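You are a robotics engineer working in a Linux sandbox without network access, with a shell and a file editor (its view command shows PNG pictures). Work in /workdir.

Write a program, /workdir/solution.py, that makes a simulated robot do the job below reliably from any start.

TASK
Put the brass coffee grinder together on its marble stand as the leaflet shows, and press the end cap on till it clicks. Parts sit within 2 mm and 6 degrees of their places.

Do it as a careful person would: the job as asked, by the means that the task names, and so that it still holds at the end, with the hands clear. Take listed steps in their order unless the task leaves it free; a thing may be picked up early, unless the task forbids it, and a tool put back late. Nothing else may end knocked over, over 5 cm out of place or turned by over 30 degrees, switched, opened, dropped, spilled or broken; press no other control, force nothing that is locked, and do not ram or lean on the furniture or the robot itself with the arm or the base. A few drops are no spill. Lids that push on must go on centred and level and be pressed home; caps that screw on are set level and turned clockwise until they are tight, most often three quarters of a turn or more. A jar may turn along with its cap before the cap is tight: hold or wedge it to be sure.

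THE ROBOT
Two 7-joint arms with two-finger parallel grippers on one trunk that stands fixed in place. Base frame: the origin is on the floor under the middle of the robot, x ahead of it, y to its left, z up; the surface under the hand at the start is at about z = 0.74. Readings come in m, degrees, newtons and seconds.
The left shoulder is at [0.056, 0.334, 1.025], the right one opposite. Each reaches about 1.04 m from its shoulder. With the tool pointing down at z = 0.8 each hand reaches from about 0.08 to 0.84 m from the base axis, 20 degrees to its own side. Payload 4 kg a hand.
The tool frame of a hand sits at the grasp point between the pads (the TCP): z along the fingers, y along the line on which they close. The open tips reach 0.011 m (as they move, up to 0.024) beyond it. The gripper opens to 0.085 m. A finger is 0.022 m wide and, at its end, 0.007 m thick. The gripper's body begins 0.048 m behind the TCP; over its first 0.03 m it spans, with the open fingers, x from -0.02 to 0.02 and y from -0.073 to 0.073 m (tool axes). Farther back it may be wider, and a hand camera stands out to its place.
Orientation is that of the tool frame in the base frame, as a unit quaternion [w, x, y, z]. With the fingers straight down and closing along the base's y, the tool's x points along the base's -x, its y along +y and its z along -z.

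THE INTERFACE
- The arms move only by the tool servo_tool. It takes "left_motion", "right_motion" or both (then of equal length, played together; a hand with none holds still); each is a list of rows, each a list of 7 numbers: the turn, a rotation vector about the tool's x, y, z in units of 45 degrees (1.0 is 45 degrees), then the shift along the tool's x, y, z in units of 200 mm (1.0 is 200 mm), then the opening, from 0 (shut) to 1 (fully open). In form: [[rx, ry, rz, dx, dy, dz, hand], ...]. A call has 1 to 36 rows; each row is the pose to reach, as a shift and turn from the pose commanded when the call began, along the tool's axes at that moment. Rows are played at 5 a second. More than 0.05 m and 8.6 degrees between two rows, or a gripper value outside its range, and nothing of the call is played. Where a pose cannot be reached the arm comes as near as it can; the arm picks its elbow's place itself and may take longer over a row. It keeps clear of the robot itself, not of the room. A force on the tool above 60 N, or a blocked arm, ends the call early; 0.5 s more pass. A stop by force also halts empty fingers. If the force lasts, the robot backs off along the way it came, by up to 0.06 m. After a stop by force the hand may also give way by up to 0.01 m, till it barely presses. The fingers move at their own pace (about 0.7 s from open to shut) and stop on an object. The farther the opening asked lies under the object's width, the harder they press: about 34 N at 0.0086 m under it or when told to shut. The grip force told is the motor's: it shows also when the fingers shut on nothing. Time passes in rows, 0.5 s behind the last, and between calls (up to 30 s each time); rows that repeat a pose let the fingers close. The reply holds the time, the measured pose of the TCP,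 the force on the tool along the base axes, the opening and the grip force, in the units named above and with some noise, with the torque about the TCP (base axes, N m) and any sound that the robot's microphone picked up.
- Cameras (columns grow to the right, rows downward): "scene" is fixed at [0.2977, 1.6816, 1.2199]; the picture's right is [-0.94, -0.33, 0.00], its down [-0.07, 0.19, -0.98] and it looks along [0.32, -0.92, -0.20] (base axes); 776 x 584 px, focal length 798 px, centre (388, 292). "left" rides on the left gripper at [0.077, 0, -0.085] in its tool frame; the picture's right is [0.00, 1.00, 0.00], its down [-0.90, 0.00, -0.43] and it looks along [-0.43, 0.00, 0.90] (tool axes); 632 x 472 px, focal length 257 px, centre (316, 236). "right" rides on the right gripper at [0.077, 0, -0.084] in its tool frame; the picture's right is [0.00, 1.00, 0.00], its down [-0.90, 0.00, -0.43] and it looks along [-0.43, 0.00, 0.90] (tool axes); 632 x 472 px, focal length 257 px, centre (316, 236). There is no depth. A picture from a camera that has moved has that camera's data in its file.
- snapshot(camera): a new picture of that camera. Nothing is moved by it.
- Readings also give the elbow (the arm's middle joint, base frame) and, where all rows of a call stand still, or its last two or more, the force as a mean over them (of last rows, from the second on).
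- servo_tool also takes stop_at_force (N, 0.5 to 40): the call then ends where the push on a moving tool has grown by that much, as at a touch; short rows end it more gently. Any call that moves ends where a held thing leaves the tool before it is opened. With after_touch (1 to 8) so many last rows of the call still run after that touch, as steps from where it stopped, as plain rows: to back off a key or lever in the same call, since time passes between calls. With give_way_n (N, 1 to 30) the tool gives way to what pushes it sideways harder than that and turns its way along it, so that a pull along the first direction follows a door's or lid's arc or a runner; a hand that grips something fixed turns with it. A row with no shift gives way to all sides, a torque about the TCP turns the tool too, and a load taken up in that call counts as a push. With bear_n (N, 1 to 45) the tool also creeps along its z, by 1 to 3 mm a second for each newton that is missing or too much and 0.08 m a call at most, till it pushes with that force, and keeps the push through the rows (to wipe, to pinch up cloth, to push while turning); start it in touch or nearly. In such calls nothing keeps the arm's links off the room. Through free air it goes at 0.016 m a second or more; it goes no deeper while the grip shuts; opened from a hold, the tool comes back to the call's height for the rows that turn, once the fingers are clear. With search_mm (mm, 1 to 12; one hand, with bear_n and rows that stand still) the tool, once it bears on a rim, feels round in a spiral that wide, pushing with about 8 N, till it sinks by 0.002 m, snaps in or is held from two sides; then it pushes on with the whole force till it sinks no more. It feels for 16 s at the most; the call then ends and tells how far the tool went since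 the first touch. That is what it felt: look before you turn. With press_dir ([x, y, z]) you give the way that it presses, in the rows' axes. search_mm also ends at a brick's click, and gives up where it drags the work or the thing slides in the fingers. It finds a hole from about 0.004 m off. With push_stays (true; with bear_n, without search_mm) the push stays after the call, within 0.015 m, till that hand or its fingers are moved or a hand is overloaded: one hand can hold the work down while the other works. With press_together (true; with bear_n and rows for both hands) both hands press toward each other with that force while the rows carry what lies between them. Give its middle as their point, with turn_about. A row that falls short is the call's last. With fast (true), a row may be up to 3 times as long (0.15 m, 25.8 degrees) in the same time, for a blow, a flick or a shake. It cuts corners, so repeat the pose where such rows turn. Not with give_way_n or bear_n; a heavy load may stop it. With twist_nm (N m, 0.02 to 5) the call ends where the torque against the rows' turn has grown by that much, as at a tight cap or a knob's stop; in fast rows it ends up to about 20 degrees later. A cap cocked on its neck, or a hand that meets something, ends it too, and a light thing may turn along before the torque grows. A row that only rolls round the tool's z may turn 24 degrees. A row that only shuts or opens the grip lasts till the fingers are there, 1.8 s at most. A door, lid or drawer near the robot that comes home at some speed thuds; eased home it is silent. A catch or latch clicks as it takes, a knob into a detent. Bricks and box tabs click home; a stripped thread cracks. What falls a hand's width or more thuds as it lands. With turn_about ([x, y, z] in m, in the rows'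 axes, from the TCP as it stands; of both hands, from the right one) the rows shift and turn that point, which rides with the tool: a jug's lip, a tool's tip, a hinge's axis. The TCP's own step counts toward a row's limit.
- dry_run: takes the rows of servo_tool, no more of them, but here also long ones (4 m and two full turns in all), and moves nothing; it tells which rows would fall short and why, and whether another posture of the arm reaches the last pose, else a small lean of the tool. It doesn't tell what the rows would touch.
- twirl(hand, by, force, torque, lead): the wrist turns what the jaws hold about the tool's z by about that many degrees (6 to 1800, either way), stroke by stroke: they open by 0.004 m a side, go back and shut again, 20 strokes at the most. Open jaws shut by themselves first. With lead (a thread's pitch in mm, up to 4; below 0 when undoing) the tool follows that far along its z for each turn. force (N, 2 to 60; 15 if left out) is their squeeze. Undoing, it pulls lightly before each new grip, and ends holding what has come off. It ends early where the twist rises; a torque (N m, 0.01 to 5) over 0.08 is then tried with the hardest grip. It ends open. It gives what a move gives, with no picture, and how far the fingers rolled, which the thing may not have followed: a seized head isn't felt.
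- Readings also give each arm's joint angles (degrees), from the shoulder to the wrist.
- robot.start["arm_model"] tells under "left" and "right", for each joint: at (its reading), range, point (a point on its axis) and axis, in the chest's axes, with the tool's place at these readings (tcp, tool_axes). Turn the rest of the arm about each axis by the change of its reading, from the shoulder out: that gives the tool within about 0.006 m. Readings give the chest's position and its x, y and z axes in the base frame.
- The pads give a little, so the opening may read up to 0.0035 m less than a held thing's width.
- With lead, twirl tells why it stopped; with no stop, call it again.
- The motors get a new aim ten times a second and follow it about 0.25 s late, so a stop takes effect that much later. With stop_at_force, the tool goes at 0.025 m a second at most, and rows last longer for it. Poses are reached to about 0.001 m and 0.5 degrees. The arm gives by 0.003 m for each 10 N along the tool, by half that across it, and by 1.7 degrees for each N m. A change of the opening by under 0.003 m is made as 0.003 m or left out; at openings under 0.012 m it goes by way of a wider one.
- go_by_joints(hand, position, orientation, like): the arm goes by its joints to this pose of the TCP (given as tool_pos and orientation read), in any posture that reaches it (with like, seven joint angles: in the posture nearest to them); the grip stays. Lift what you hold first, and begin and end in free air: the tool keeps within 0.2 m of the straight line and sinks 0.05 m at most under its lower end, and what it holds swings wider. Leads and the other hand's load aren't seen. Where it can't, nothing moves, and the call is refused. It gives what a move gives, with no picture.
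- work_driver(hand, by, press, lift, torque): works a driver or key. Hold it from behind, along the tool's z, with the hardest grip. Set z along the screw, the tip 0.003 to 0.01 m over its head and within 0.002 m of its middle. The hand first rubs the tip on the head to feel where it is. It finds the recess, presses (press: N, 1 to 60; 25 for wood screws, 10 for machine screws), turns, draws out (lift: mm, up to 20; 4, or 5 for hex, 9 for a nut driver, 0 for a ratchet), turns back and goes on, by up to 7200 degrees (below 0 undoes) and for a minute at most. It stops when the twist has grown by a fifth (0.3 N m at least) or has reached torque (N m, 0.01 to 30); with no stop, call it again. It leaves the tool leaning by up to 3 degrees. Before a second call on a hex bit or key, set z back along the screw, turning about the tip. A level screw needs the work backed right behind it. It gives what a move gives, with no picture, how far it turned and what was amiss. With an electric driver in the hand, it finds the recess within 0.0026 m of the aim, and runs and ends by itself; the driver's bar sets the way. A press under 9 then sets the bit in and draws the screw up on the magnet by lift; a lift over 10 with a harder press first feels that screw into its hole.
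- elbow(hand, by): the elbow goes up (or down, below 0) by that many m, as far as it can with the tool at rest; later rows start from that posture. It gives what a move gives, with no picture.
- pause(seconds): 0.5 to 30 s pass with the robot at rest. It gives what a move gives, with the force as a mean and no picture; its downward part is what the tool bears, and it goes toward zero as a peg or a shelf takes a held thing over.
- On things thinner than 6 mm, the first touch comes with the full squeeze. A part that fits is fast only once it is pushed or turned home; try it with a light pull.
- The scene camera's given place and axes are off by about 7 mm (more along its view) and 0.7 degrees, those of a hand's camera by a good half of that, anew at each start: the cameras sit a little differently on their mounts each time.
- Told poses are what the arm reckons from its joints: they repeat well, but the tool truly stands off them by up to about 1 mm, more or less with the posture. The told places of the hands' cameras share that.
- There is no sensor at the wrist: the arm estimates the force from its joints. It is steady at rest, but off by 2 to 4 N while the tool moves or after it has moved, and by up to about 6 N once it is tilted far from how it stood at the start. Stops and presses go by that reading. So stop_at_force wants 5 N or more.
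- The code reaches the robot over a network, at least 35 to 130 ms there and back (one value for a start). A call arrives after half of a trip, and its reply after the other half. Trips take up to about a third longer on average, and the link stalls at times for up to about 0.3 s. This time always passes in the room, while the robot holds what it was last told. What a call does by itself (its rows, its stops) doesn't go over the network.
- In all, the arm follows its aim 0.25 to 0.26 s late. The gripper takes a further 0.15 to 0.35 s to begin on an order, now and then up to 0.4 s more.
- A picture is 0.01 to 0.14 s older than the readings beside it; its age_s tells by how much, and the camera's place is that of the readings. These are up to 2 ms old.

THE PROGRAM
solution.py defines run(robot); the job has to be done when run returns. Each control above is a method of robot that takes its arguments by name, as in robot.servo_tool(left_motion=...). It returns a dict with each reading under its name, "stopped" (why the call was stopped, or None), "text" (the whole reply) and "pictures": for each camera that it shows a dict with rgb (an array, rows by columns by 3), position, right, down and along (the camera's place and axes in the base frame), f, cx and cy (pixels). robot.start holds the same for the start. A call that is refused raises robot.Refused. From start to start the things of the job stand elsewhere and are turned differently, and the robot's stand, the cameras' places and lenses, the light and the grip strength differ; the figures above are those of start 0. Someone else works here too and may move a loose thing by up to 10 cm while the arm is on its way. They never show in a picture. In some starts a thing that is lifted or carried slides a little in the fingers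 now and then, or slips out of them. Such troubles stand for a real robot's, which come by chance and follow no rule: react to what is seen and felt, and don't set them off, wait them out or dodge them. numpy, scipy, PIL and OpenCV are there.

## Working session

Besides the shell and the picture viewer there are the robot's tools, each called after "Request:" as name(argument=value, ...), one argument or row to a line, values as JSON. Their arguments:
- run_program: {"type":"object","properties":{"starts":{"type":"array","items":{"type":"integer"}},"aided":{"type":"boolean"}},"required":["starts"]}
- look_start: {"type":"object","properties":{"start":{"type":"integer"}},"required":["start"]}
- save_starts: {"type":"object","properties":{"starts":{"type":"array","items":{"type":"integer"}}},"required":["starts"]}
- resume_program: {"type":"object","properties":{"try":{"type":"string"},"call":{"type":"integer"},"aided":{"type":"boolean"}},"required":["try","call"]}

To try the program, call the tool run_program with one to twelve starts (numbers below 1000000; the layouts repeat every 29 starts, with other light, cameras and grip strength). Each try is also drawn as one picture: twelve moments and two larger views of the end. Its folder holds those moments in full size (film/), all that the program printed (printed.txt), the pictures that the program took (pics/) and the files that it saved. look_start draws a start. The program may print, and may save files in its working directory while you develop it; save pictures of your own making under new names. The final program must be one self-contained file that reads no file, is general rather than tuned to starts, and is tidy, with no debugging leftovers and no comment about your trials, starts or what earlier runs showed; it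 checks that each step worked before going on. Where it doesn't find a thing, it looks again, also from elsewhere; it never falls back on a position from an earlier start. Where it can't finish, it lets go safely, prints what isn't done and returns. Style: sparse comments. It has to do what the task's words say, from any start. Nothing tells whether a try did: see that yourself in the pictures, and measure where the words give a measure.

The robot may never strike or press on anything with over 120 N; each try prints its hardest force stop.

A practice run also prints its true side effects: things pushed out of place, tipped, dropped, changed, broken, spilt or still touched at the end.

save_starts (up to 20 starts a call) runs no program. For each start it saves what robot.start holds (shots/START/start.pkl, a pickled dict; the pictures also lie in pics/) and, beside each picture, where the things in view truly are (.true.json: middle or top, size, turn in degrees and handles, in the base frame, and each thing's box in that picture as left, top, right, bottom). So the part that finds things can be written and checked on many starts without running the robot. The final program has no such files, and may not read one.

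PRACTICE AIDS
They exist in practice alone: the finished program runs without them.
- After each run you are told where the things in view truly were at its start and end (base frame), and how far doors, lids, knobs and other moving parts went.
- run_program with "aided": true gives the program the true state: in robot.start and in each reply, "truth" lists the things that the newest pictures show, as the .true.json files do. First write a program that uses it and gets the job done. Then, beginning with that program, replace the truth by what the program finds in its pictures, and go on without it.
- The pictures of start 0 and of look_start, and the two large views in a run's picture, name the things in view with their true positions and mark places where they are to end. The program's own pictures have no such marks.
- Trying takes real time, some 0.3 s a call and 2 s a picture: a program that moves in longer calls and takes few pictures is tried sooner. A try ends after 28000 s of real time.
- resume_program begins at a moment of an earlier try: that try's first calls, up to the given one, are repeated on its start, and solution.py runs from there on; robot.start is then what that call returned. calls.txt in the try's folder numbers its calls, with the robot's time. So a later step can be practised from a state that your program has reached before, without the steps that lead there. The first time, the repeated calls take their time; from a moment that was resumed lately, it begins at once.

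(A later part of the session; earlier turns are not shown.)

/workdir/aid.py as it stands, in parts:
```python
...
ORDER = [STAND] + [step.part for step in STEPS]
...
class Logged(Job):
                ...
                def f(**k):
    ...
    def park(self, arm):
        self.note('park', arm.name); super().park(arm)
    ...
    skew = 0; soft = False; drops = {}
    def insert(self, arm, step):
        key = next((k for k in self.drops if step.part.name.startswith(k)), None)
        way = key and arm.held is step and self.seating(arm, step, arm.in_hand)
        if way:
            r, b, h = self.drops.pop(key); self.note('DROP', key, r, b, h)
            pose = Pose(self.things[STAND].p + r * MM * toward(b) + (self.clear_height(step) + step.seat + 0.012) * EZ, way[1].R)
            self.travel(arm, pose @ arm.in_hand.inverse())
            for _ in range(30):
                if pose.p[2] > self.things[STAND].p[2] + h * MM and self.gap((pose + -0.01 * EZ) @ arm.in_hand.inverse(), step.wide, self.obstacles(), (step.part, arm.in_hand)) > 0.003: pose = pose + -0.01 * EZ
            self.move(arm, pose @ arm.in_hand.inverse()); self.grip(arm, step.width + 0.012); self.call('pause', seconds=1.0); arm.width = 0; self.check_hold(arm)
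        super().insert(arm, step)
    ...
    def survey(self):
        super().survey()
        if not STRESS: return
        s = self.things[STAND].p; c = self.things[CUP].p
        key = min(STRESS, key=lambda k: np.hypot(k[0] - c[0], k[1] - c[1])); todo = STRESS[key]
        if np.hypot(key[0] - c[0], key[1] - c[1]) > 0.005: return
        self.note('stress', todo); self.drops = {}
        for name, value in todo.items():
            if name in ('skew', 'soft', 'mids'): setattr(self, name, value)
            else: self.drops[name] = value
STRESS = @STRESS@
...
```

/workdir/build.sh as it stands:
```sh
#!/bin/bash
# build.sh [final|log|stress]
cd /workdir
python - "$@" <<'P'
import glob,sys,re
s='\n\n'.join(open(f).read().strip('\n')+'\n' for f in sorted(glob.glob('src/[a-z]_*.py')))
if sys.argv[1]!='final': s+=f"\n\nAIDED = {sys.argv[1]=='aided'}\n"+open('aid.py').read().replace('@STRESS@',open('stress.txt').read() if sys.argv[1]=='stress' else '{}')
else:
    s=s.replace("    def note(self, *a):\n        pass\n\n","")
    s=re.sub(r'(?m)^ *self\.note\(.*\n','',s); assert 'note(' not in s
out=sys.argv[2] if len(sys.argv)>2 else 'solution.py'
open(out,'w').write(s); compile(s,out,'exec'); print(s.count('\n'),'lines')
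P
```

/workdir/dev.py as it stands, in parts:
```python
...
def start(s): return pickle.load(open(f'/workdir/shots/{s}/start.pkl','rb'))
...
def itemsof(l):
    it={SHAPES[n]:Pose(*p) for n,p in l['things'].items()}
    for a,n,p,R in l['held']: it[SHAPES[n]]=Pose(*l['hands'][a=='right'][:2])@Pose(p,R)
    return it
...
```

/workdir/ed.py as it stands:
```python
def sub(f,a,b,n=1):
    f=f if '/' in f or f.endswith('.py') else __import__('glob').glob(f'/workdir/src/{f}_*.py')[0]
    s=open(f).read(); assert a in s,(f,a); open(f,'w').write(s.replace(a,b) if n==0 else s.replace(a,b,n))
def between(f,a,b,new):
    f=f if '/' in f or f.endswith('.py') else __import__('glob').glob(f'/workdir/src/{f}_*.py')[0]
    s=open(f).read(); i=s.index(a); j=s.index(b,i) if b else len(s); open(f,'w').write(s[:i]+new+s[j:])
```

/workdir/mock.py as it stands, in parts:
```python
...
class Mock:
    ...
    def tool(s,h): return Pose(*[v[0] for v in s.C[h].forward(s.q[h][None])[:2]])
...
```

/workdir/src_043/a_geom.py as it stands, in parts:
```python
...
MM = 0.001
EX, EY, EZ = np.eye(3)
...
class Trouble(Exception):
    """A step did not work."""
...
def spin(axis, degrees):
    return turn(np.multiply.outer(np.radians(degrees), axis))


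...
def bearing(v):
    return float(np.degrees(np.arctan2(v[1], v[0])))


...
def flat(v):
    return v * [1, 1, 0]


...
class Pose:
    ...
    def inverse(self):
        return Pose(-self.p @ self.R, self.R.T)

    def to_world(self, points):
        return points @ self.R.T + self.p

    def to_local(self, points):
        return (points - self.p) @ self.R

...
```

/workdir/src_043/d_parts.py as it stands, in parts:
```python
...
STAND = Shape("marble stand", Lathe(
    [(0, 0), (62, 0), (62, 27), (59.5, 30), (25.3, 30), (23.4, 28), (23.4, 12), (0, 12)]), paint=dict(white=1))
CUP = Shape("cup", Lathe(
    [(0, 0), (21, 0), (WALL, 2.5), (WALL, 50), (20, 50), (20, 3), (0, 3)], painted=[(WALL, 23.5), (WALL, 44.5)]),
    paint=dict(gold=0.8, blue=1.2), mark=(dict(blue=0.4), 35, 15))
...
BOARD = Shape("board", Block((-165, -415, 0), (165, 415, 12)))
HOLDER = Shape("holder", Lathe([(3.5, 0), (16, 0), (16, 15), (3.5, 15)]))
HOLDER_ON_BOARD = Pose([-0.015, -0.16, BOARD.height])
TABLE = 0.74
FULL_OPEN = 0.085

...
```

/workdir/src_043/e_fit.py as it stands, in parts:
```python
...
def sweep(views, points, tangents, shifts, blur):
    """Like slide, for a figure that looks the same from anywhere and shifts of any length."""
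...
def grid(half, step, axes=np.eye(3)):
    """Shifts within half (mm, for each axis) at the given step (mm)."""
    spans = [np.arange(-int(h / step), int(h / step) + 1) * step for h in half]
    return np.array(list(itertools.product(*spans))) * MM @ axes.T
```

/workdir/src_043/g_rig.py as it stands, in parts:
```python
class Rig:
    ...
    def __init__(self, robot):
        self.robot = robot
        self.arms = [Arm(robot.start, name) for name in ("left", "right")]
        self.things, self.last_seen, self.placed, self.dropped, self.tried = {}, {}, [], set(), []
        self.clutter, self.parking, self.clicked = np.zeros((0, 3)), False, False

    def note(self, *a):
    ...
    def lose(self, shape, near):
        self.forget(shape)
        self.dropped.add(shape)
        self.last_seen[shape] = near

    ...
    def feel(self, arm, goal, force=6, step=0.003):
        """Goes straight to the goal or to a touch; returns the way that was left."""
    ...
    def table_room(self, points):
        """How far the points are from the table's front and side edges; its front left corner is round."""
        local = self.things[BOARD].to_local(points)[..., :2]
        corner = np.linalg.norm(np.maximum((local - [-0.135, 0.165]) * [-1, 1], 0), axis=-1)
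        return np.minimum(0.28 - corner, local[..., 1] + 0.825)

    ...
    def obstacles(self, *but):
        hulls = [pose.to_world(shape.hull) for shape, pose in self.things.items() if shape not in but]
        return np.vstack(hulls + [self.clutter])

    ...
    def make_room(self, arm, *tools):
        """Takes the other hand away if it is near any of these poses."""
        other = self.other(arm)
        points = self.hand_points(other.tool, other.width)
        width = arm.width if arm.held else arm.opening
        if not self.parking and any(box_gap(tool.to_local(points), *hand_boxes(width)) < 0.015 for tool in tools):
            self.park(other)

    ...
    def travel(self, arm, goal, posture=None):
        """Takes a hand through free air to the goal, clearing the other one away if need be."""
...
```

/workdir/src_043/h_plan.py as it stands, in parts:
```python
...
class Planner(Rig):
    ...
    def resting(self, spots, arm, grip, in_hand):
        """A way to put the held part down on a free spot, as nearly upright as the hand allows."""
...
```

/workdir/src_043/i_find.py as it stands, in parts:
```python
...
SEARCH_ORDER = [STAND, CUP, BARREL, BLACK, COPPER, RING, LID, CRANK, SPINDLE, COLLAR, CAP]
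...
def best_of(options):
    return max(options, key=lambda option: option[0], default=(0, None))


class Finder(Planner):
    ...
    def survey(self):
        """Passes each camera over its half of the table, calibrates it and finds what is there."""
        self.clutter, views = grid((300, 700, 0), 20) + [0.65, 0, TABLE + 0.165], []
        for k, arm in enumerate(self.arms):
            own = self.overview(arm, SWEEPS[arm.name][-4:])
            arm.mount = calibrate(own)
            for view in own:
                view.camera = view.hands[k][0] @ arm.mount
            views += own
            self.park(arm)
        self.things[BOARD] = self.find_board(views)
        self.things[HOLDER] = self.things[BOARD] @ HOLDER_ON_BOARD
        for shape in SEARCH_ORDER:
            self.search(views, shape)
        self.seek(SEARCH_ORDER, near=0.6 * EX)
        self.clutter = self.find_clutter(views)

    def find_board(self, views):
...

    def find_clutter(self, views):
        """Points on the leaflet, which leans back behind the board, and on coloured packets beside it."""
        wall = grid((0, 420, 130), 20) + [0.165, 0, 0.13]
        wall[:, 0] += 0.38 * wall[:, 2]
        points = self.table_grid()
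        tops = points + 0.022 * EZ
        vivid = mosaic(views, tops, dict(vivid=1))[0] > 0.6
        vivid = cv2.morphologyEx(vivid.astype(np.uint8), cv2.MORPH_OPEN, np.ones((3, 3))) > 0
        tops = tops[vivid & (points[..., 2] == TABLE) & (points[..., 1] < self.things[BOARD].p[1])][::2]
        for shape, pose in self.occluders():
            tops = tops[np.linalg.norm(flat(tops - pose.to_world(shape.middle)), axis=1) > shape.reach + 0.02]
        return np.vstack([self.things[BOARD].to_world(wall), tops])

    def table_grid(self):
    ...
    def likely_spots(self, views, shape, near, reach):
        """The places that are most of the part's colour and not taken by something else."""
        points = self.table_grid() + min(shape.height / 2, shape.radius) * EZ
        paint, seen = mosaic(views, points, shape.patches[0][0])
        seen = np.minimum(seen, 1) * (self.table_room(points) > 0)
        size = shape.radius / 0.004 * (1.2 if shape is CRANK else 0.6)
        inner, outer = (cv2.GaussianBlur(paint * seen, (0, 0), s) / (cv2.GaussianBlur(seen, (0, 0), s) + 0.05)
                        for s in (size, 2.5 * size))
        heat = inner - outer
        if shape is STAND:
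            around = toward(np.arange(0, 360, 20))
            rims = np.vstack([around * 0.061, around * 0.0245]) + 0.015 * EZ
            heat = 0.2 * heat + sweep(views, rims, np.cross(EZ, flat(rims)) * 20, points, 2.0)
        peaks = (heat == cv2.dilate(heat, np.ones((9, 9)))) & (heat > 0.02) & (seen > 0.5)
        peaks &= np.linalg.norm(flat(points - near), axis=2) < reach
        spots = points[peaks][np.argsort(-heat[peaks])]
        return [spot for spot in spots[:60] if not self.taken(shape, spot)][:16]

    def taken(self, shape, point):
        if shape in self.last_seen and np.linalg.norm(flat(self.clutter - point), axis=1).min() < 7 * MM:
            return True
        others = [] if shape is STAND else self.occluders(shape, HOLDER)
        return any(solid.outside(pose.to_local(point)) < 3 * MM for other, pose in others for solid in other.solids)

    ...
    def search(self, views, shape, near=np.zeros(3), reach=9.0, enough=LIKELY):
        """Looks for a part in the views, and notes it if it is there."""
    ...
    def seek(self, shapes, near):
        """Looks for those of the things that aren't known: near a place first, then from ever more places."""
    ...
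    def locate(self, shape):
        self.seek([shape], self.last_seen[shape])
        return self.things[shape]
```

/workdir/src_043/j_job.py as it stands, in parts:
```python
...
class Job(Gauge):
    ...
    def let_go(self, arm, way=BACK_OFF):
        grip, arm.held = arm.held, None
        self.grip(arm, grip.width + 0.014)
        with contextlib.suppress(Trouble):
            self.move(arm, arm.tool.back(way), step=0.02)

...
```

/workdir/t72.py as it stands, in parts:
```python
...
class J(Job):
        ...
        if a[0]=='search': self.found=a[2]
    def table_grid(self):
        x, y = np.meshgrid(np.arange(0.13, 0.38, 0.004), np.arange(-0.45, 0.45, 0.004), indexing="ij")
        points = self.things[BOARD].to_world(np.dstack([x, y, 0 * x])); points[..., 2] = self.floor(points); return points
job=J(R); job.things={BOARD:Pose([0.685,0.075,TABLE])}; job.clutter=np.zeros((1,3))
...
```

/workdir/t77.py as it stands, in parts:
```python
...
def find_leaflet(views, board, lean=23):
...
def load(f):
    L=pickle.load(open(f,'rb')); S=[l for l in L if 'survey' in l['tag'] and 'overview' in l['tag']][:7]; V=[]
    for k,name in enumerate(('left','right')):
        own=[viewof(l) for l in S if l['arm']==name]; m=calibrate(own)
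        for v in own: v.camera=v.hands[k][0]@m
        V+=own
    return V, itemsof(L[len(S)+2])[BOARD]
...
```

```bash
cd /workdir; export OMP_NUM_THREADS=1; python - <<'P'
from ed import *
sub('d','TABLE = 0.74\n','LEAFLET_HALF, LEAFLET_LEAN = 0.212, spin(EY, 23)\nTABLE = 0.74\n')
sub('g','''        self.clutter, self.parking, self.clicked = np.zeros((0, 3)), False, False
''','''        self.packets, self.keep_out, self.leaflet = np.zeros((0, 3)), np.zeros((0, 3)), None
        self.parking, self.clicked = False, False
''')
sub('g','hulls + [self.clutter]','hulls + [self.packets, self.keep_out]')
sub('i','self.clutter, views = grid(','self.keep_out, views = grid(')
sub('i','''        self.things[HOLDER] = self.things[BOARD] @ HOLDER_ON_BOARD
''','''        self.things[HOLDER] = self.things[BOARD] @ HOLDER_ON_BOARD
        self.leaflet = self.find_leaflet(views)
''')
sub('i','''        self.clutter = self.find_clutter(views)
''','''        self.packets = self.find_packets(views)
        wall = grid((0, 420, 130), 20) + [0.165, 0, 0.13]  # the hands keep before the board's back edge
        self.keep_out = self.things[BOARD].to_world(wall + 0.38 * wall[:, 2:] * EX)
''')
between('i','    def find_clutter','        tops = points + 0.022','''    def find_leaflet(self, views):
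        """The leaflet leans back behind the board; its foot tells how far behind, its sides where along it."""
        foot, options = grid((0, 120, 0), 30), []
        sides = np.vstack([grid((0, 0, 60), 30) + [0, y, 0.075] for y in (-LEAFLET_HALF, LEAFLET_HALF)])
        for yaw in range(-15, 16):
            total, R = 0, spin(EZ, yaw)
            pose = self.things[BOARD] @ Pose([0.215 + LEAFLET_HALF * abs(R[0, 1]), 0, 0], R @ LEAFLET_LEAN)
            for points, way, half in ((foot, EY, (48, 0, 0)), (sides, EZ, (0, 90, 0))):
                shifts = grid(half, 1.5, R)
                scores = sweep(views, pose.to_world(points), [pose.R @ way] * len(points), shifts, 1.5)
                total, pose = total + scores.max(), pose + shifts[scores.argmax()]
            options.append((total, pose))
        return best_of(options)[1]

    def behind_leaflet(self, points):
        local = self.leaflet.to_local(points)
        return (local[..., 0] > 0) & (np.abs(local[..., 1]) < LEAFLET_HALF)

    def find_packets(self, views):
        """Points on the coloured packets that lie beside the board."""
        points = self.table_grid(0.19)
''')
sub('i','''        return np.vstack([self.things[BOARD].to_world(wall), tops])
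''','''        return tops[~self.behind_leaflet(tops)]
''')
sub('i','''    def table_grid(self):
        """Places on and around the board."""
        x, y = np.meshgrid(np.arange(-0.42, 0.19, 0.004),''','''    def table_grid(self, depth):
        """Places on and around the board, up to a depth behind its middle."""
        x, y = np.meshgrid(np.arange(-0.42, depth, 0.004),''')
sub('i','points = self.table_grid() + min(','points = self.table_grid(0.27 if shape in self.last_seen else 0.19) + min(')
sub('i','seen = np.minimum(seen, 1) * (self.table_room(points) > 0)','seen = np.minimum(seen, 1) * (self.table_room(points) > 0) * ~self.behind_leaflet(points)')
sub('i','''        if shape in self.last_seen and np.linalg.norm(flat(self.clutter - point), axis=1).min() < 7 * MM:
''','''        if self.behind_leaflet(point) or np.any(np.linalg.norm(flat(self.packets - point), axis=1) < 7 * MM):
''')
sub('i','''        self.seek([shape], self.last_seen[shape])
        return self.things[shape]''','''        self.seek([shape], self.last_seen[shape])
        pose = self.things[shape]
        if (self.things[BOARD].inverse() @ pose).to_world(shape.hull)[:, 0].max() > 0.167 and shape is not STAND:
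            self.keep_out = self.leaflet.to_world(grid((0, 220, 145), 8) + [-2 * MM, 0, 0.148])
        return pose''')
P
grep -n "clutter" src/*.py aid.py; cat > t78.py <<'P'
from t77 import *
class R: start=start(0)
class J(Job):
    def note(self,*a):
        if a[0]=='search': self.found=a[2]
def one(f):
    job=J(R); out=[]
    V,b=load(f); L=pickle.load(open(f,'rb'))
    job.things=dict(itemsof(L[9])); job.last_seen={s:p.p for s,p in job.things.items()}
    job.leaflet=job.find_leaflet(V); job.packets=job.find_packets(V)
    n=int(f.split('start')[1].split('/')[0]); p=job.leaflet
    info=(n%29,n,(b.to_local(p.p)[:2]*1000).round().tolist(),round(bearing(p.R[:,1])-90))
    for shape in SEARCH_ORDER[1:]:
        if shape not in job.things: continue
        job.dropped={shape}; own=job.things[shape]
        keep=job.taken; job.taken=lambda s,pt: keep(s,pt) or b.to_local(pt)[0]<0.15
        job.search(V,shape,enough=9); del job.taken
        out+=[(shape.name,s,n,*(b.to_local(p)[:2]*1000).round().astype(int).tolist()) for s,p in job.found if s>0.3]
    return info,out
if __name__=='__main__':
    with Pool(4) as p: res=p.map(one,sorted(glob.glob('runs/04[012]_*/log.pkl')))
    print(sorted(r[0] for r in res)); res=sum((r[1] for r in res),[])
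    for s in SEARCH_ORDER[1:]: print(s.name,sorted([r[1:] for r in res if r[0]==s.name])[::-1][:8])
P
time python t78.py
```

```text
[(0, 4060, [207.0, 19.0], -7), (1, 4061, [215.0, -51.0], 4), (2, 4062, [225.0, 10.0], 4), (3, 4063, [207.0, -21.0], 1), (3, 4063, [208.0, -22.0], 2), (4, 4064, [177.0, -30.0], 0), (5, 4065, [214.0, 10.0], 7), (6, 4066, [213.0, 18.0], 7), (8, 4068, [214.0, 9.0], -2), (13, 4073, [221.0, 57.0], 0), (13, 4102, [218.0, 51.0], 0), (16, 4076, [220.0, -26.0], -9), (19, 4079, [200.0, 57.0], -1), (21, 4081, [206.0, -38.0], -2), (22, 4082, [200.0, 42.0], -5), (23, 4054, [215.0, 18.0], -8), (24, 4055, [194.0, -49.0], -1), (25, 4056, [206.0, -44.0], 4), (25, 4056, [207.0, -44.0], 4), (25, 4085, [206.0, -44.0], 4), (26, 4057, [219.0, 55.0], 3), (27, 4058, [199.0, -56.0], 7), (28, 4059, [210.0, -44.0], -3), (28, 4088, [212.0, -41.0], -3)]
cup [(0.62, 4057, 204, -506), (0.6, 4066, 205, -505), (0.59, 4081, 203, -507), (0.58, 4082, 204, -507), (0.57, 4076, 202, -507), (0.55, 4088, 204, -508), (0.53, 4063, 204, -506), (0.52, 4061, 206, -505)]
barrel [(0.67, 4055, 196, -514), (0.65, 4085, 196, -514), (0.64, 4081, 197, -507), (0.64, 4057, 198, -505), (0.63, 4076, 198, -506), (0.62, 4082, 197, -507), (0.62, 4066, 199, -505), (0.58, 4088, 198, -507)]
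black bearing [(0.42, 4088, 216, -682), (0.39, 4073, 229, -162), (0.36, 4079, 202, -471), (0.36, 4079, 192, -531), (0.34, 4102, 234, -167), (0.34, 4088, 209, -262), (0.32, 4081, 212, -258), (0.32, 4056, 195, -535)]
copper bearing [(0.34, 4079, 218, -489), (0.34, 4065, 212, -532), (0.33, 4062, 211, -536), (0.31, 4058, 201, -500)]
burr ring [(0.47, 4065, 168, -128), (0.44, 4065, 168, -181), (0.41, 4064, 172, -217), (0.41, 4063, 169, 126), (0.41, 4055, 184, -175), (0.4, 4065, 168, 267), (0.39, 4081, 168, -309), (0.39, 4063, 169, 26)]
lid [(0.54, 4055, 207, -503), (0.52, 4102, 206, -501), (0.52, 4085, 207, -503), (0.51, 4054, 207, -517), (0.5, 4065, 208, -499), (0.48, 4082, 240, -505), (0.48, 4081, 212, -512), (0.47, 4057, 208, -510)]
crank [(0.51, 4061, 220, -495), (0.5, 4085, 216, -517), (0.49, 4081, 217, -497), (0.48, 4065, 217, -514), (0.48, 4055, 217, -519), (0.47, 4085, 218, -498), (0.46, 4088, 216, -517), (0.44, 4065, 220, -493)]
spindle [(0.79, 4060, 188, -114), (0.76, 4064, 172, -166), (0.75, 4064, 171, 50), (0.75, 4061, 218, -186), (0.74, 4079, 192, -78), (0.74, 4064, 176, 67), (0.74, 4055, 188, -187), (0.73, 4068, 204, -126)]
red collar []
end cap [(0.52, 4081, 206, -259), (0.38, 4082, 185, -177), (0.37, 4088, 206, -261), (0.37, 4073, 223, -163), (0.37, 4061, 225, 163), (0.35, 4088, 174, -531), (0.35, 4055, 176, -112), (0.34, 4082, 263, 254)]
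real	2m58.350s
user	5m42.041s
sys	0m1.075s
```

```bash
cd /workdir; export OMP_NUM_THREADS=1; python - <<'P'
from ed import *
sub('i','points = self.table_grid(0.19)','points = self.table_grid()')
sub('i','def table_grid(self, depth):','def table_grid(self, depth=0.27):')
sub('i','points = self.table_grid(0.27 if shape in self.last_seen else 0.19) + min(shape.height / 2, shape.radius) * EZ','''points = self.table_grid() if shape in self.last_seen else self.table_grid(0.19)
        points += min(shape.height / 2, shape.radius) * EZ''')
sub('i','''    def behind_leaflet(self, points):
        local = self.leaflet.to_local(points)
        return (local[..., 0] > 0) & (''','''    def by_leaflet(self, points):
        """Whether points lie behind the leaflet or right at its face."""
        local = self.leaflet.to_local(points)
        return (local[..., 0] > -0.014) & (''')
sub('i','behind_leaflet','by_leaflet',0)
P
sed -i "s/\[::-1\]\[:8\]/[::-1][:6]/; s/print(sorted(r\[0\] for r in res)); //" t78.py; time python t78.py
```

```text
cup []
barrel []
black bearing [(0.42, 4088, 216, -682), (0.36, 4079, 202, -471), (0.36, 4079, 192, -531), (0.34, 4088, 209, -262), (0.32, 4056, 195, -535)]
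copper bearing []
burr ring [(0.47, 4065, 168, -128), (0.44, 4065, 168, -181), (0.41, 4063, 169, 126), (0.4, 4065, 168, 267), (0.39, 4081, 168, -309), (0.39, 4063, 169, 28)]
lid []
crank []
spindle [(0.67, 4063, 167, 71), (0.63, 4063, 167, 61), (0.63, 4063, 162, 200), (0.61, 4066, 161, 33), (0.61, 4063, 167, 61), (0.43, 4063, 170, 71)]
red collar []
end cap [(0.52, 4081, 206, -259), (0.37, 4088, 206, -261), (0.37, 4061, 225, 163), (0.35, 4088, 174, -531), (0.35, 4065, 246, -206), (0.34, 4082, 263, 254)]
real	1m48.878s
user	3m24.209s
sys	0m1.741s
```

```bash
cd /workdir; export OMP_NUM_THREADS=1; python - <<'P'
from ed import *
sub('aid.py','''    def insert(self, arm, step):
''','''    behind = (); rng = None
    def stray(self, arm, step):
        keep, b, rng = self.keep_out, self.things[BOARD], self.rng
        self.keep_out = self.leaflet.to_world(grid((0, 220, 145), 8) + [-2 * MM, 0, 0.148])
        try:
            for _ in range(6):
                y = rng.uniform(-0.2, 0.38) if arm.side > 0 else rng.uniform(-0.35, 0.1)
                spots = [b.to_world(np.array([x, y, 0.016])) for x in np.arange(rng.uniform(0.2, 0.24), 0.16, -0.005)]
                spots = [s for s in spots if np.linalg.norm(flat(self.keep_out - s), axis=1).min() > step.part.radius + 0.002]
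                way = spots and self.resting(spots[:1], arm, step, arm.in_hand)
                if way: break
            else: return self.note('no stray')
            _, pose, postures = way; old = arm.tool.p
            self.note('STRAY', step.part.name, b.to_local(pose.p) * 1000, round(pose.tilt), 'leaflet', b.to_local(self.leaflet.p) * 1000, round(bearing(self.leaflet.R[:, 1]) - 90))
            self.make_room(arm, pose @ arm.in_hand.inverse())
            self.travel(arm, (pose + 0.04 * EZ) @ arm.in_hand.inverse(), postures[0])
            self.feel(arm, pose @ arm.in_hand.inverse()); self.let_go(arm); self.park(arm)
            self.lose(step.part, old); raise Trouble('refused stray')
        finally: self.keep_out = keep
    def insert(self, arm, step):
        if step.part in self.behind and arm.held is step:
            self.behind.remove(step.part); self.stray(arm, step)
''')
sub('aid.py','''        if not STRESS: return
''','''        if not STRESS: return
        if STRESS == 'behind':
            self.rng = np.random.default_rng(int(self.things[CUP].p[0] * 1e6))
            self.behind = [ORDER[1:][k] for k in self.rng.permutation(10)[:4]]; return self.note('behind', [s.name for s in self.behind])
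''')
P
cp stress.txt stress_old.txt; echo "'behind'" > stress.txt; ./build.sh stress; cat summ.py
```

```text
2344 lines
import re,sys,glob
for p in sorted(glob.glob(f'runs/{sys.argv[1]}/notes.txt')):
    out=[]; al=0; push=None
    for l in open(p):
        l=re.sub(r'^\[\d+ \d+s\] ','',l.rstrip()); w=l.split()
        if not w: continue
        if w[0]=='align': al+=1; continue
        if w[0]=='push': push=(push or 0)+1; last=l; continue
        if w[0]=='eased': out.append(f"P{push}/{last.split()[-1].strip(']') if push else 0}N"); push=None; continue
        if w[0]=='=====': out.append('|'+w[1][:4]); al=0
        elif w[0]=='plan': out.append(('' if 'True' in w else '*')+('L' if 'left' in w else 'R')+w[w.index('True' if 'True' in w else 'False')+1])
        elif w[0]=='lowered': out.append(f'a{al}>{float(w[1]):.0f}'); al=0
        elif w[0]=='entered' and (w[1]!='0'): out.append(f'e{w[1]}')
        elif w[0]=='pushed': out.append(f'>{float(w[1]):.0f}')
        elif w[0]=='TROUBLE': out.append('!'+('slip' if 'slipped' in l else 'grasp' if 'close on' in l else 'unseen' if 'to be seen' in l else 'ref' if 'refused' in l else l[8:]))
        elif w[0]=='TRUE':
            m=re.search(r'\[(.*)\] z (\S+) tilt (\S+) yaw (\S+)',l); x,y=map(float,m[1].split()); z,t,yaw=float(m[2]),float(m[3]),float(m[4])
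            if 'crank' in l: out.append(f'yaw{yaw:.0f}')
            elif 'spindle' in l and abs((yaw+45)%90-45)>3: out.append(f'yaw{yaw:.0f}')
            if 'crank' not in l and (max(abs(x),abs(y))>2.1 or abs(z)>1.1 or t>2): out.append(f'TRUE({x:.0f},{y:.0f},{z:.0f},t{t:.0f})')
        elif w[0] in ('shove','aim','DROP','handover'): out.append(w[0])
        elif w[0]=='drag': out.append('drag')
    print(p.split('/')[1][4:],' '.join(out))
```

Request:
run_program(
  starts=[4103,4104,4105,4106,4107,4108],
  aided=true,
)

```text
start 4103: the program ran to its end; ended at 1009 s after 799 calls; force stops 0; side effects: none; picture: runs/044_start4103/film.png
truly, at the start (base frame, m): marble stand middle [0.496, 0.012, 0.764], turned 56.0 degrees; grinder cup middle [0.551, 0.251, 0.777], turned 50.0 degrees; black bearing middle [0.735, -0.211, 0.76], turned 26.0 degrees; burr spindle middle [0.67, -0.185, 0.827], turned -90.0 degrees; burr ring middle [0.769, 0.106, 0.764], turned -135.0 degrees; grinder barrel middle [0.525, -0.159, 0.783], turned 26.0 degrees; copper bearing middle [0.639, 0.149, 0.76], turned 44.0 degrees; domed lid middle [0.569, -0.432, 0.762], turned -148.0 degrees; red collar middle [0.707, 0.307, 0.756], turned 28.0 degrees; grinder crank middle [0.576, 0.375, 0.766], turned 12.0 degrees; end cap middle [0.645, -0.401, 0.761], turned 67.0 degrees; grinder board middle [0.685, -0.025, 0.753], turned -90.0 degrees
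truly, at the end (base frame, m): marble stand middle [0.539, 0.015, 0.767], turned 54.0 degrees; grinder cup middle [0.54, 0.016, 0.789], turned 47.0 degrees; black bearing middle [0.539, 0.015, 0.816], turned 71.0 degrees; burr spindle middle [0.54, 0.015, 0.884], turned -90.0 degrees; burr ring middle [0.54, 0.015, 0.832], turned -165.0 degrees; grinder barrel middle [0.54, 0.015, 0.869], turned -136.0 degrees; copper bearing middle [0.54, 0.015, 0.902], turned -149.0 degrees; domed lid middle [0.54, 0.015, 0.916], turned 137.0 degrees; red collar middle [0.54, 0.015, 0.931], turned 8.0 degrees; grinder crank middle [0.54, -0.018, 0.948], turned -89.0 degrees; end cap middle [0.864, -0.005, 0.748], turned 143.0 degrees; grinder board middle [0.685, -0.025, 0.753], turned -90.0 degrees; grinder leaflet middle [0.986, -0.098, 0.873], turned -98.0 degrees
truly, parts that move: brown mailer left inner wall turns from 90 (shut) to 0 (open) degrees: 0 at the start, 0 to 0 on the way, 0 at the end; brown mailer left lid wing turns from 90 (shut) to 0 (open) degrees: 0 at the start, 0 to 0 on the way, 0 at the end; brown mailer left back ear turns from 90 (shut) to 0 (open) degrees: 0 at the start, 0 to 0 on the way, 0 at the end; brown mailer lid turns from 90 (shut) to 0 (open) degrees: -0 at the start, -0 to -0 on the way, -0 at the end
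Setback: refused stray
Setback: refused stray
Setback: refused stray
Setback: refused stray
Setback: neither hand can get there
Setback: neither hand can get there
Setback: neither hand can get there
Setback: neither hand can get there
Setback: neither hand can get there
Setback: neither hand can get there
KeyboardInterrupt
placed 9 clicked False cpu 149

start 4104: the program ran to its end; ended at 1033 s after 866 calls; force stops 0; side effects: none; picture: runs/044_start4104/film.png
truly, at the start (base frame, m): marble stand middle [0.527, -0.052, 0.767], turned -118.0 degrees; grinder cup middle [0.541, 0.161, 0.777], turned -78.0 degrees; black bearing middle [0.74, -0.301, 0.76], turned -95.0 degrees; burr spindle middle [0.67, -0.135, 0.827], turned -90.0 degrees; burr ring middle [0.719, 0.222, 0.764], turned 5.0 degrees; grinder barrel middle [0.487, -0.29, 0.771], turned -109.0 degrees; copper bearing middle [0.739, 0.292, 0.76], turned -173.0 degrees; domed lid middle [0.619, -0.234, 0.762], turned 130.0 degrees; red collar middle [0.565, 0.391, 0.756], turned -141.0 degrees; grinder crank middle [0.755, 0.378, 0.766], turned 84.0 degrees; end cap middle [0.723, -0.21, 0.761], turned 167.0 degrees; grinder board middle [0.685, 0.025, 0.753], turned -90.0 degrees
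truly, at the end (base frame, m): marble stand middle [0.541, -0.052, 0.767], turned -118.0 degrees; grinder cup middle [0.54, -0.052, 0.789], turned -68.0 degrees; black bearing middle [0.541, -0.052, 0.816], turned -47.0 degrees; burr spindle middle [0.541, -0.052, 0.884], turned -89.0 degrees; burr ring middle [0.54, -0.052, 0.832], turned -24.0 degrees; grinder barrel middle [0.541, -0.051, 0.869], turned -110.0 degrees; copper bearing middle [0.541, -0.052, 0.902], turned 161.0 degrees; domed lid middle [0.541, -0.051, 0.916], turned 145.0 degrees; red collar middle [0.541, -0.052, 0.931], turned 130.0 degrees; grinder crank middle [0.541, -0.085, 0.948], turned -89.0 degrees; end cap middle [0.948, -0.25, 0.748], turned 59.0 degrees; grinder board middle [0.685, 0.025, 0.753], turned -90.0 degrees; turkish delight box middle [0.764, -0.46, 0.751], turned 6.0 degrees; fruit leather pack middle [0.895, -0.48, 0.749], turned -8.0 degrees; dried mint box middle [0.77, -0.56, 0.749], turned -5.0 degrees; grinder leaflet middle [0.994, 0.02, 0.873], turned -85.0 degrees
truly, parts that move: brown mailer left inner wall turns from 90 (shut) to 0 (open) degrees: 0 at the start, 0 to 0 on the way, 0 at the end; brown mailer left wall top turns from 90 (shut) to 0 (open) degrees: 0 at the start, 0 to 0 on the way, 0 at the end; brown mailer left lid wing turns from 90 (shut) to 0 (open) degrees: 0 at the start, 0 to 0 on the way, 0 at the end; brown mailer left back ear turns from 90 (shut) to 0 (open) degrees: 0 at the start, 0 to 0 on the way, 0 at the end; brown mailer tuck flap turns from 90 (shut) to 0 (open) degrees: -0 at the start, -0 to -0 on the way, -0 at the end
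Setback: refused stray
Setback: the cup has slid in the fingers
Setback: refused stray
Setback: refused stray
Setback: refused stray
Setback: neither hand can get there
Setback: neither hand can get there
Setback: neither hand can get there
Setback: neither hand can get there
Setback: neither hand can get there
Setback: neither hand can get there
Setback: neither hand can get there
Setback: neither hand can get there
Setback: neither hand can get there
Setback: neither hand can get there
KeyboardInterrupt
placed 9 clicked False cpu 184

start 4105: the program ran to its end; ended at 1602 s after 896 calls; force stops 0; side effects: none; picture: runs/044_start4105/film.png
truly, at the start (base frame, m): marble stand middle [0.623, 0.041, 0.767], turned 22.0 degrees; grinder cup middle [0.574, 0.318, 0.777], turned 14.0 degrees; black bearing middle [0.746, -0.263, 0.76], turned -67.0 degrees; burr spindle middle [0.67, -0.085, 0.827], turned -90.0 degrees; burr ring middle [0.764, 0.197, 0.764], turned -36.0 degrees; grinder barrel middle [0.483, -0.109, 0.771], turned 12.0 degrees; copper bearing middle [0.677, 0.313, 0.76], turned 97.0 degrees; domed lid middle [0.511, -0.184, 0.759], turned 105.0 degrees; red collar middle [0.559, 0.173, 0.756], turned -4.0 degrees; grinder crank middle [0.665, 0.405, 0.766], turned 18.0 degrees; end cap middle [0.675, -0.172, 0.761], turned -108.0 degrees; grinder board middle [0.685, 0.075, 0.753], turned -90.0 degrees
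truly, at the end (base frame, m): marble stand middle [0.623, 0.041, 0.767], turned 22.0 degrees; grinder cup middle [0.624, 0.041, 0.789], turned 0.0 degrees; black bearing middle [0.624, 0.041, 0.816], turned -173.0 degrees; burr spindle middle [0.624, 0.041, 0.884], turned -80.0 degrees; burr ring middle [0.623, 0.041, 0.832], turned -47.0 degrees; grinder barrel middle [0.624, 0.041, 0.869], turned 27.0 degrees; copper bearing middle [0.623, 0.041, 0.902], turned 78.0 degrees; domed lid middle [0.623, 0.041, 0.916], turned -14.0 degrees; red collar middle [0.624, 0.041, 0.931], turned -4.0 degrees; grinder crank middle [0.827, 0.061, 0.755], turned -12.0 degrees; end cap middle [0.675, -0.172, 0.761], turned -108.0 degrees; grinder board middle [0.685, 0.075, 0.753], turned -90.0 degrees; grinder leaflet middle [0.996, 0.035, 0.873], turned -99.0 degrees
truly, parts that move: brown mailer left inner wall turns from 90 (shut) to 0 (open) degrees: 0 at the start, 0 to 0 on the way, 0 at the end; brown mailer left wall top turns from 90 (shut) to 0 (open) degrees: 0 at the start, 0 to 0 on the way, 0 at the end; brown mailer left lid wing turns from 90 (shut) to 0 (open) degrees: 0 at the start, 0 to 0 on the way, 0 at the end; brown mailer lid turns from 90 (shut) to 0 (open) degrees: -0 at the start, -0 to -0 on the way, -0 at the end
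Setback: refused stray
Setback: refused stray
Setback: refused stray
Setback: refused stray
Setback: the fingers did not close on the crank
Setback: the crank is never where it was last seen
Setback: the fingers did not close on the crank
KeyboardInterrupt
placed 8 clicked False cpu 551

start 4106: the program ran to its end; ended at 1005 s after 879 calls; force stops 0; side effects: none; picture: runs/044_start4106/film.png
truly, at the start (base frame, m): marble stand middle [0.54, -0.025, 0.763], turned -26.0 degrees; grinder cup middle [0.713, 0.335, 0.777], turned -64.0 degrees; black bearing middle [0.794, -0.173, 0.76], turned -156.0 degrees; burr spindle middle [0.72, -0.135, 0.827], turned -90.0 degrees; burr ring middle [0.688, 0.258, 0.764], turned -179.0 degrees; grinder barrel middle [0.544, -0.202, 0.776], turned 87.0 degrees; copper bearing middle [0.789, 0.234, 0.76], turned -34.0 degrees; domed lid middle [0.637, -0.388, 0.762], turned -166.0 degrees; red collar middle [0.519, 0.094, 0.744], turned -49.0 degrees; grinder crank middle [0.545, 0.208, 0.762], turned 147.0 degrees; end cap middle [0.698, -0.273, 0.761], turned 115.0 degrees; grinder board middle [0.735, 0.025, 0.753], turned -90.0 degrees
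truly, at the end (base frame, m): marble stand middle [0.502, -0.024, 0.755], turned -24.0 degrees; grinder cup middle [0.502, -0.025, 0.777], turned 43.0 degrees; black bearing middle [0.502, -0.025, 0.804], turned 103.0 degrees; burr ring middle [0.502, -0.025, 0.82], turned 135.0 degrees; grinder barrel middle [0.503, -0.026, 0.857], turned 72.0 degrees; copper bearing middle [0.503, -0.025, 0.892], turned -93.0 degrees; domed lid middle [0.503, -0.025, 0.904], turned -71.0 degrees; red collar middle [0.503, -0.025, 0.919], turned -34.0 degrees; grinder crank middle [0.502, -0.058, 0.936], turned -91.0 degrees; end cap middle [0.502, -0.025, 0.946], turned 140.0 degrees
truly, parts that move: brown mailer tuck flap turns from 90 (shut) to 0 (open) degrees: -0 at the start, -0 to -0 on the way, -0 at the end; brown mailer left lid wing turns from 90 (shut) to 0 (open) degrees: 0 at the start, 0 to 0 on the way, 0 at the end; brown mailer left inner wall turns from 90 (shut) to 0 (open) degrees: 0 at the start, 0 to 0 on the way, 0 at the end
Setback: refused stray
Setback: refused stray
Setback: refused stray
Setback: refused stray
Setback: the lid slipped out of the fingers
placed 10 clicked True cpu 116

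start 4107: the program ran to its end; ended at 814 s after 699 calls; force stops 0; side effects: none; picture: runs/044_start4107/film.png
truly, at the start (base frame, m): marble stand middle [0.572, -0.106, 0.767], turned 34.0 degrees; grinder cup middle [0.665, 0.26, 0.777], turned -17.0 degrees; black bearing middle [0.647, -0.435, 0.76], turned 69.0 degrees; burr spindle middle [0.67, -0.235, 0.827], turned -90.0 degrees; burr ring middle [0.741, 0.122, 0.764], turned 39.0 degrees; grinder barrel middle [0.495, -0.234, 0.771], turned -9.0 degrees; copper bearing middle [0.65, 0.034, 0.76], turned 26.0 degrees; domed lid middle [0.484, -0.391, 0.75], turned 179.0 degrees; red collar middle [0.567, 0.139, 0.756], turned 73.0 degrees; grinder crank middle [0.531, 0.271, 0.766], turned 151.0 degrees; end cap middle [0.741, -0.456, 0.761], turned 78.0 degrees; grinder board middle [0.685, -0.075, 0.753], turned -90.0 degrees
truly, at the end (base frame, m): marble stand middle [0.572, -0.106, 0.767], turned 34.0 degrees; grinder cup middle [0.572, -0.105, 0.789], turned -33.0 degrees; black bearing middle [0.572, -0.105, 0.816], turned 113.0 degrees; burr ring middle [0.572, -0.107, 0.832], turned 24.0 degrees; grinder barrel middle [0.572, -0.106, 0.869], turned -15.0 degrees; copper bearing middle [0.572, -0.106, 0.902], turned 40.0 degrees; domed lid middle [0.572, -0.106, 0.916], turned -175.0 degrees; red collar middle [0.572, -0.106, 0.931], turned -83.0 degrees; grinder crank middle [0.573, -0.139, 0.948], turned -89.0 degrees; end cap middle [0.572, -0.106, 0.958], turned 167.0 degrees
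truly, parts that move: brown mailer left inner wall turns from 90 (shut) to 0 (open) degrees: 0 at the start, 0 to 0 on the way, 0 at the end; brown mailer left lid wing turns from 90 (shut) to 0 (open) degrees: 0 at the start, 0 to 0 on the way, 0 at the end; brown mailer tuck flap turns from 90 (shut) to 0 (open) degrees: -0 at the start, -0 to -0 on the way, -0 at the end; brown mailer left back ear turns from 90 (shut) to 0 (open) degrees: 0 at the start, 0 to 0 on the way, 0 at the end; brown mailer lid turns from 90 (shut) to 0 (open) degrees: -0 at the start, -0 to -0 on the way, -0 at the end
Setback: refused stray
Setback: refused stray
Setback: refused stray
Setback: refused stray
placed 10 clicked True cpu 113

start 4108: the program ran to its end; ended at 442 s after 286 calls; force stops 0; side effects: none; picture: runs/044_start4108/film.png
truly, at the start (base frame, m): marble stand middle [0.484, -0.105, 0.763], turned 108.0 degrees; grinder cup middle [0.65, 0.27, 0.777], turned -149.0 degrees; black bearing middle [0.653, -0.421, 0.76], turned 11.0 degrees; burr spindle middle [0.67, -0.285, 0.827], turned -90.0 degrees; burr ring middle [0.651, -0.02, 0.764], turned 43.0 degrees; grinder barrel middle [0.604, -0.582, 0.762], turned 180.0 degrees; copper bearing middle [0.646, 0.071, 0.76], turned 77.0 degrees; domed lid middle [0.611, -0.23, 0.762], turned -6.0 degrees; red collar middle [0.668, 0.178, 0.756], turned 170.0 degrees; grinder crank middle [0.521, 0.084, 0.766], turned -73.0 degrees; end cap middle [0.748, -0.345, 0.761], turned -8.0 degrees; grinder board middle [0.685, -0.125, 0.753], turned -90.0 degrees; turkish delight box middle [0.764, -0.61, 0.751], turned 6.0 degrees
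truly, at the end (base frame, m): marble stand middle [0.451, -0.103, 0.755], turned 107.0 degrees; grinder cup middle [0.868, -0.079, 0.771], turned -101.0 degrees; black bearing middle [0.653, -0.421, 0.76], turned 11.0 degrees; burr spindle middle [0.67, -0.285, 0.827], turned -90.0 degrees; burr ring middle [0.651, -0.02, 0.764], turned 43.0 degrees; copper bearing middle [0.646, 0.071, 0.76], turned 77.0 degrees; domed lid middle [0.611, -0.23, 0.762], turned -6.0 degrees; red collar middle [0.668, 0.178, 0.756], turned 170.0 degrees; grinder crank middle [0.521, 0.084, 0.766], turned -73.0 degrees; end cap middle [0.748, -0.345, 0.761], turned -8.0 degrees; grinder board middle [0.685, -0.125, 0.753], turned -90.0 degrees; grinder leaflet middle [0.978, -0.073, 0.873], turned -91.0 degrees
truly, parts that move: brown mailer left inner wall turns from 90 (shut) to 0 (open) degrees: 0 at the start, 0 to 0 on the way, 0 at the end; brown mailer left lid wing turns from 90 (shut) to 0 (open) degrees: 0 at the start, 0 to 0 on the way, 0 at the end
Setback: refused stray
Setback: the cup is nowhere to be seen
Setback: the cup is nowhere to be seen
Setback: the cup is nowhere to be seen
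Setback: the cup is nowhere to be seen
Setback: the cup is nowhere to be seen
KeyboardInterrupt
placed 0 clicked False cpu 69
```

```bash
cd /workdir; for s in 4103 4104 4105 4106 4107 4108; do echo "== $s"; grep -E "behind|STRAY|no stray|POSE|TROUBLE|shove|handover" runs/044_start$s/notes.txt | cut -c1-170 | awk '/STRAY/{p=4} p>0{print; p--}' ; done
```

```text
== 4103
[36 97s] STRAY cup [208.6 141.4  16.5] 0 leaflet [206.6 -61.8   0. ] -9
[42 116s] TROUBLE refused stray
[64 142s] POSE cup tilt 0 true 0 [ 2.  -2.4  0. ]
[107 186s] POSE black bearing tilt 0 true 0 [-1.   0.4 -0. ]
[282 332s] STRAY barrel [181.1 -45.9  16.5] 0 leaflet [206.6 -61.8   0. ] -9
[288 346s] TROUBLE refused stray
[310 373s] POSE barrel tilt 21 true 19 [-2.   0.4  0. ]
[358 424s] POSE copper bearing tilt 0 true 0 [ 1.3 -2.3 -0. ]
[366 435s] STRAY copper bearing [ 161.6 -181.4   21.2] 15 leaflet [206.6 -61.8   0. ] -9
[374 456s] TROUBLE refused stray
[411 505s] POSE copper bearing tilt 33 true 32 [ 0.3  0.6 -2.3]
[420 535s] TROUBLE go_by_joints was refused: it found no way there; nothing moved
[617 702s] STRAY end cap [204.8 -16.1  20.3] 30 leaflet [206.6 -61.8   0. ] -9
[626 718s] TROUBLE refused stray
[670 784s] TROUBLE the right arm cannot reach there
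[670 784s] TROUBLE the right arm cannot reach there
== 4104
[36 102s] STRAY cup [173.2 176.9  16.5] 0 leaflet [218.3  -6.6   0. ] 6
[42 118s] TROUBLE refused stray
[81 166s] POSE cup tilt 29 true 26 [-17.2   4.4  12.1]
[89 179s] TROUBLE the cup has slid in the fingers
[320 377s] STRAY barrel [ 207.7 -160.5   16.5] 0 leaflet [218.3  -6.6   0. ] 6
[326 392s] TROUBLE refused stray
[350 419s] POSE barrel tilt 0 true 0 [0.3 1.1 0. ]
[390 460s] POSE copper bearing tilt 0 true 0 [ 0.5 -0.5 -0. ]
[518 558s] STRAY red collar [ 226.5 -186.2   25.7] 90 leaflet [218.3  -6.6   0. ] 6
[527 582s] TROUBLE refused stray
[551 608s] POSE red collar tilt 0 true 83 [-21.4   2.9 -21. ]
[595 648s] POSE crank tilt 0 true 0 [-0.5  0.2  0.5]
[646 705s] STRAY end cap [ 234.5 -226.3   20.3] 30 leaflet [218.3  -6.6   0. ] 6
[651 718s] TROUBLE refused stray
[699 785s] TROUBLE the right arm cannot reach there
[699 785s] TROUBLE the right arm cannot reach there
== 4105
[117 156s] STRAY spindle [282.2 373.3  30.4] 94 leaflet [218.  -27.6   0. ] -10
[125 178s] TROUBLE refused stray
[148 213s] POSE spindle tilt 90 true 88 [ 1.2 -1.  -1.7]
[158 234s] TROUBLE go_by_joints was refused: it found no way there; nothing moved
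[236 290s] STRAY burr ring [201.7 176.4  16.5] 0 leaflet [218.  -27.6   0. ] -10
[241 303s] TROUBLE refused stray
[246 310s] POSE burr ring tilt 0 true 0 [ 0.4  0.  -0. ]
[284 349s] POSE barrel tilt 0 true 0 [ 0.3  0.7 -0. ]
[341 415s] STRAY copper bearing [201.8 287.4  16.5] 0 leaflet [218.  -27.6   0. ] -10
[346 429s] TROUBLE refused stray
[367 455s] POSE copper bearing tilt 0 true 0 [-0.3 -0.5 -0. ]
[370 462s] POSE copper bearing tilt 0 true 0 [ 1.1 -0.7 -0. ]
[521 602s] STRAY crank [170.4 -94.8  20.9] 30 leaflet [218.  -27.6   0. ] -10
[528 617s] TROUBLE refused stray
[549 643s] POSE crank tilt 91 true 87 [-1.5 -0.2 -0.6]
[549 643s] shove crank left [-51.1 -29.5   0. ] 50
== 4106
[35 92s] STRAY cup [194.9 -85.9  21.9] 15 leaflet [215.8  -4.5   0. ] 1
[45 110s] TROUBLE refused stray
[67 138s] POSE cup tilt 0 true 0 [-4.5 -0.  -0. ]
[116 186s] POSE black bearing tilt 0 true 0 [-3.4  0.6 -0. ]
[126 200s] STRAY black bearing [190.5 -61.1  21.2] 15 leaflet [215.8  -4.5   0. ] 1
[131 213s] TROUBLE refused stray
[152 241s] POSE black bearing tilt 0 true 0 [-4.2 -1.5 -0. ]
[156 258s] POSE black bearing tilt 26 true 0 [-21.5   2.4   7.1]
[395 507s] STRAY copper bearing [187.5 134.2  16.5] 0 leaflet [215.8  -4.5   0. ] 1
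[400 523s] TROUBLE refused stray
[405 529s] POSE copper bearing tilt 19 true 10 [-3.1  1.8  2.5]
[413 542s] handover left 30 [-29.  48. -55.  88. -42.  61.  53.] [ -24.   41.  -25.   74.  -54.   91. -144.]
[479 620s] STRAY lid [192.8  -2.3  32.5] 45 leaflet [215.8  -4.5   0. ] 1
[487 642s] TROUBLE refused stray
[531 707s] TROUBLE the right arm cannot reach there
[531 707s] TROUBLE the right arm cannot reach there
== 4107
[113 166s] STRAY spindle [ 301.3 -332.5   30.4] 94 leaflet [201.2  47.6   0. ] 1
[121 185s] TROUBLE refused stray
[142 222s] POSE spindle tilt 90 true 89 [ 0.7 -0.  -1.1]
[210 287s] POSE burr ring tilt 0 true 0 [ 0.6 -0.3  0. ]
[255 336s] STRAY barrel [172.8 -20.6  16.5] 0 leaflet [201.2  47.6   0. ] 1
[262 352s] TROUBLE refused stray
[286 380s] POSE barrel tilt 26 true 24 [-0.4  0.5  0.8]
[336 432s] POSE copper bearing tilt 0 true 0 [ 0.6 -1.2  0. ]
[399 488s] STRAY lid [179.2  96.2  27.8] 30 leaflet [201.2  47.6   0. ] 1
[406 510s] TROUBLE refused stray
[430 537s] POSE lid tilt 22 true 23 [ 0.2 -0.3  0.3]
[485 596s] POSE red collar tilt 0 true 0 [ 0.9 -0.5  0. ]
[582 695s] STRAY end cap [ 211.7 -201.6   20.3] 30 leaflet [201.2  47.6   0. ] 1
[589 708s] TROUBLE refused stray
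[611 737s] POSE end cap tilt 0 true 0 [ 0.4 -0.4  0. ]
== 4108
[37 98s] STRAY cup [180.1  51.4  21.9] 15 leaflet [201.7  54.7   0. ] -2
[42 113s] TROUBLE refused stray
[86 170s] TROUBLE the right arm cannot reach there
[86 170s] TROUBLE the right arm cannot reach there
```

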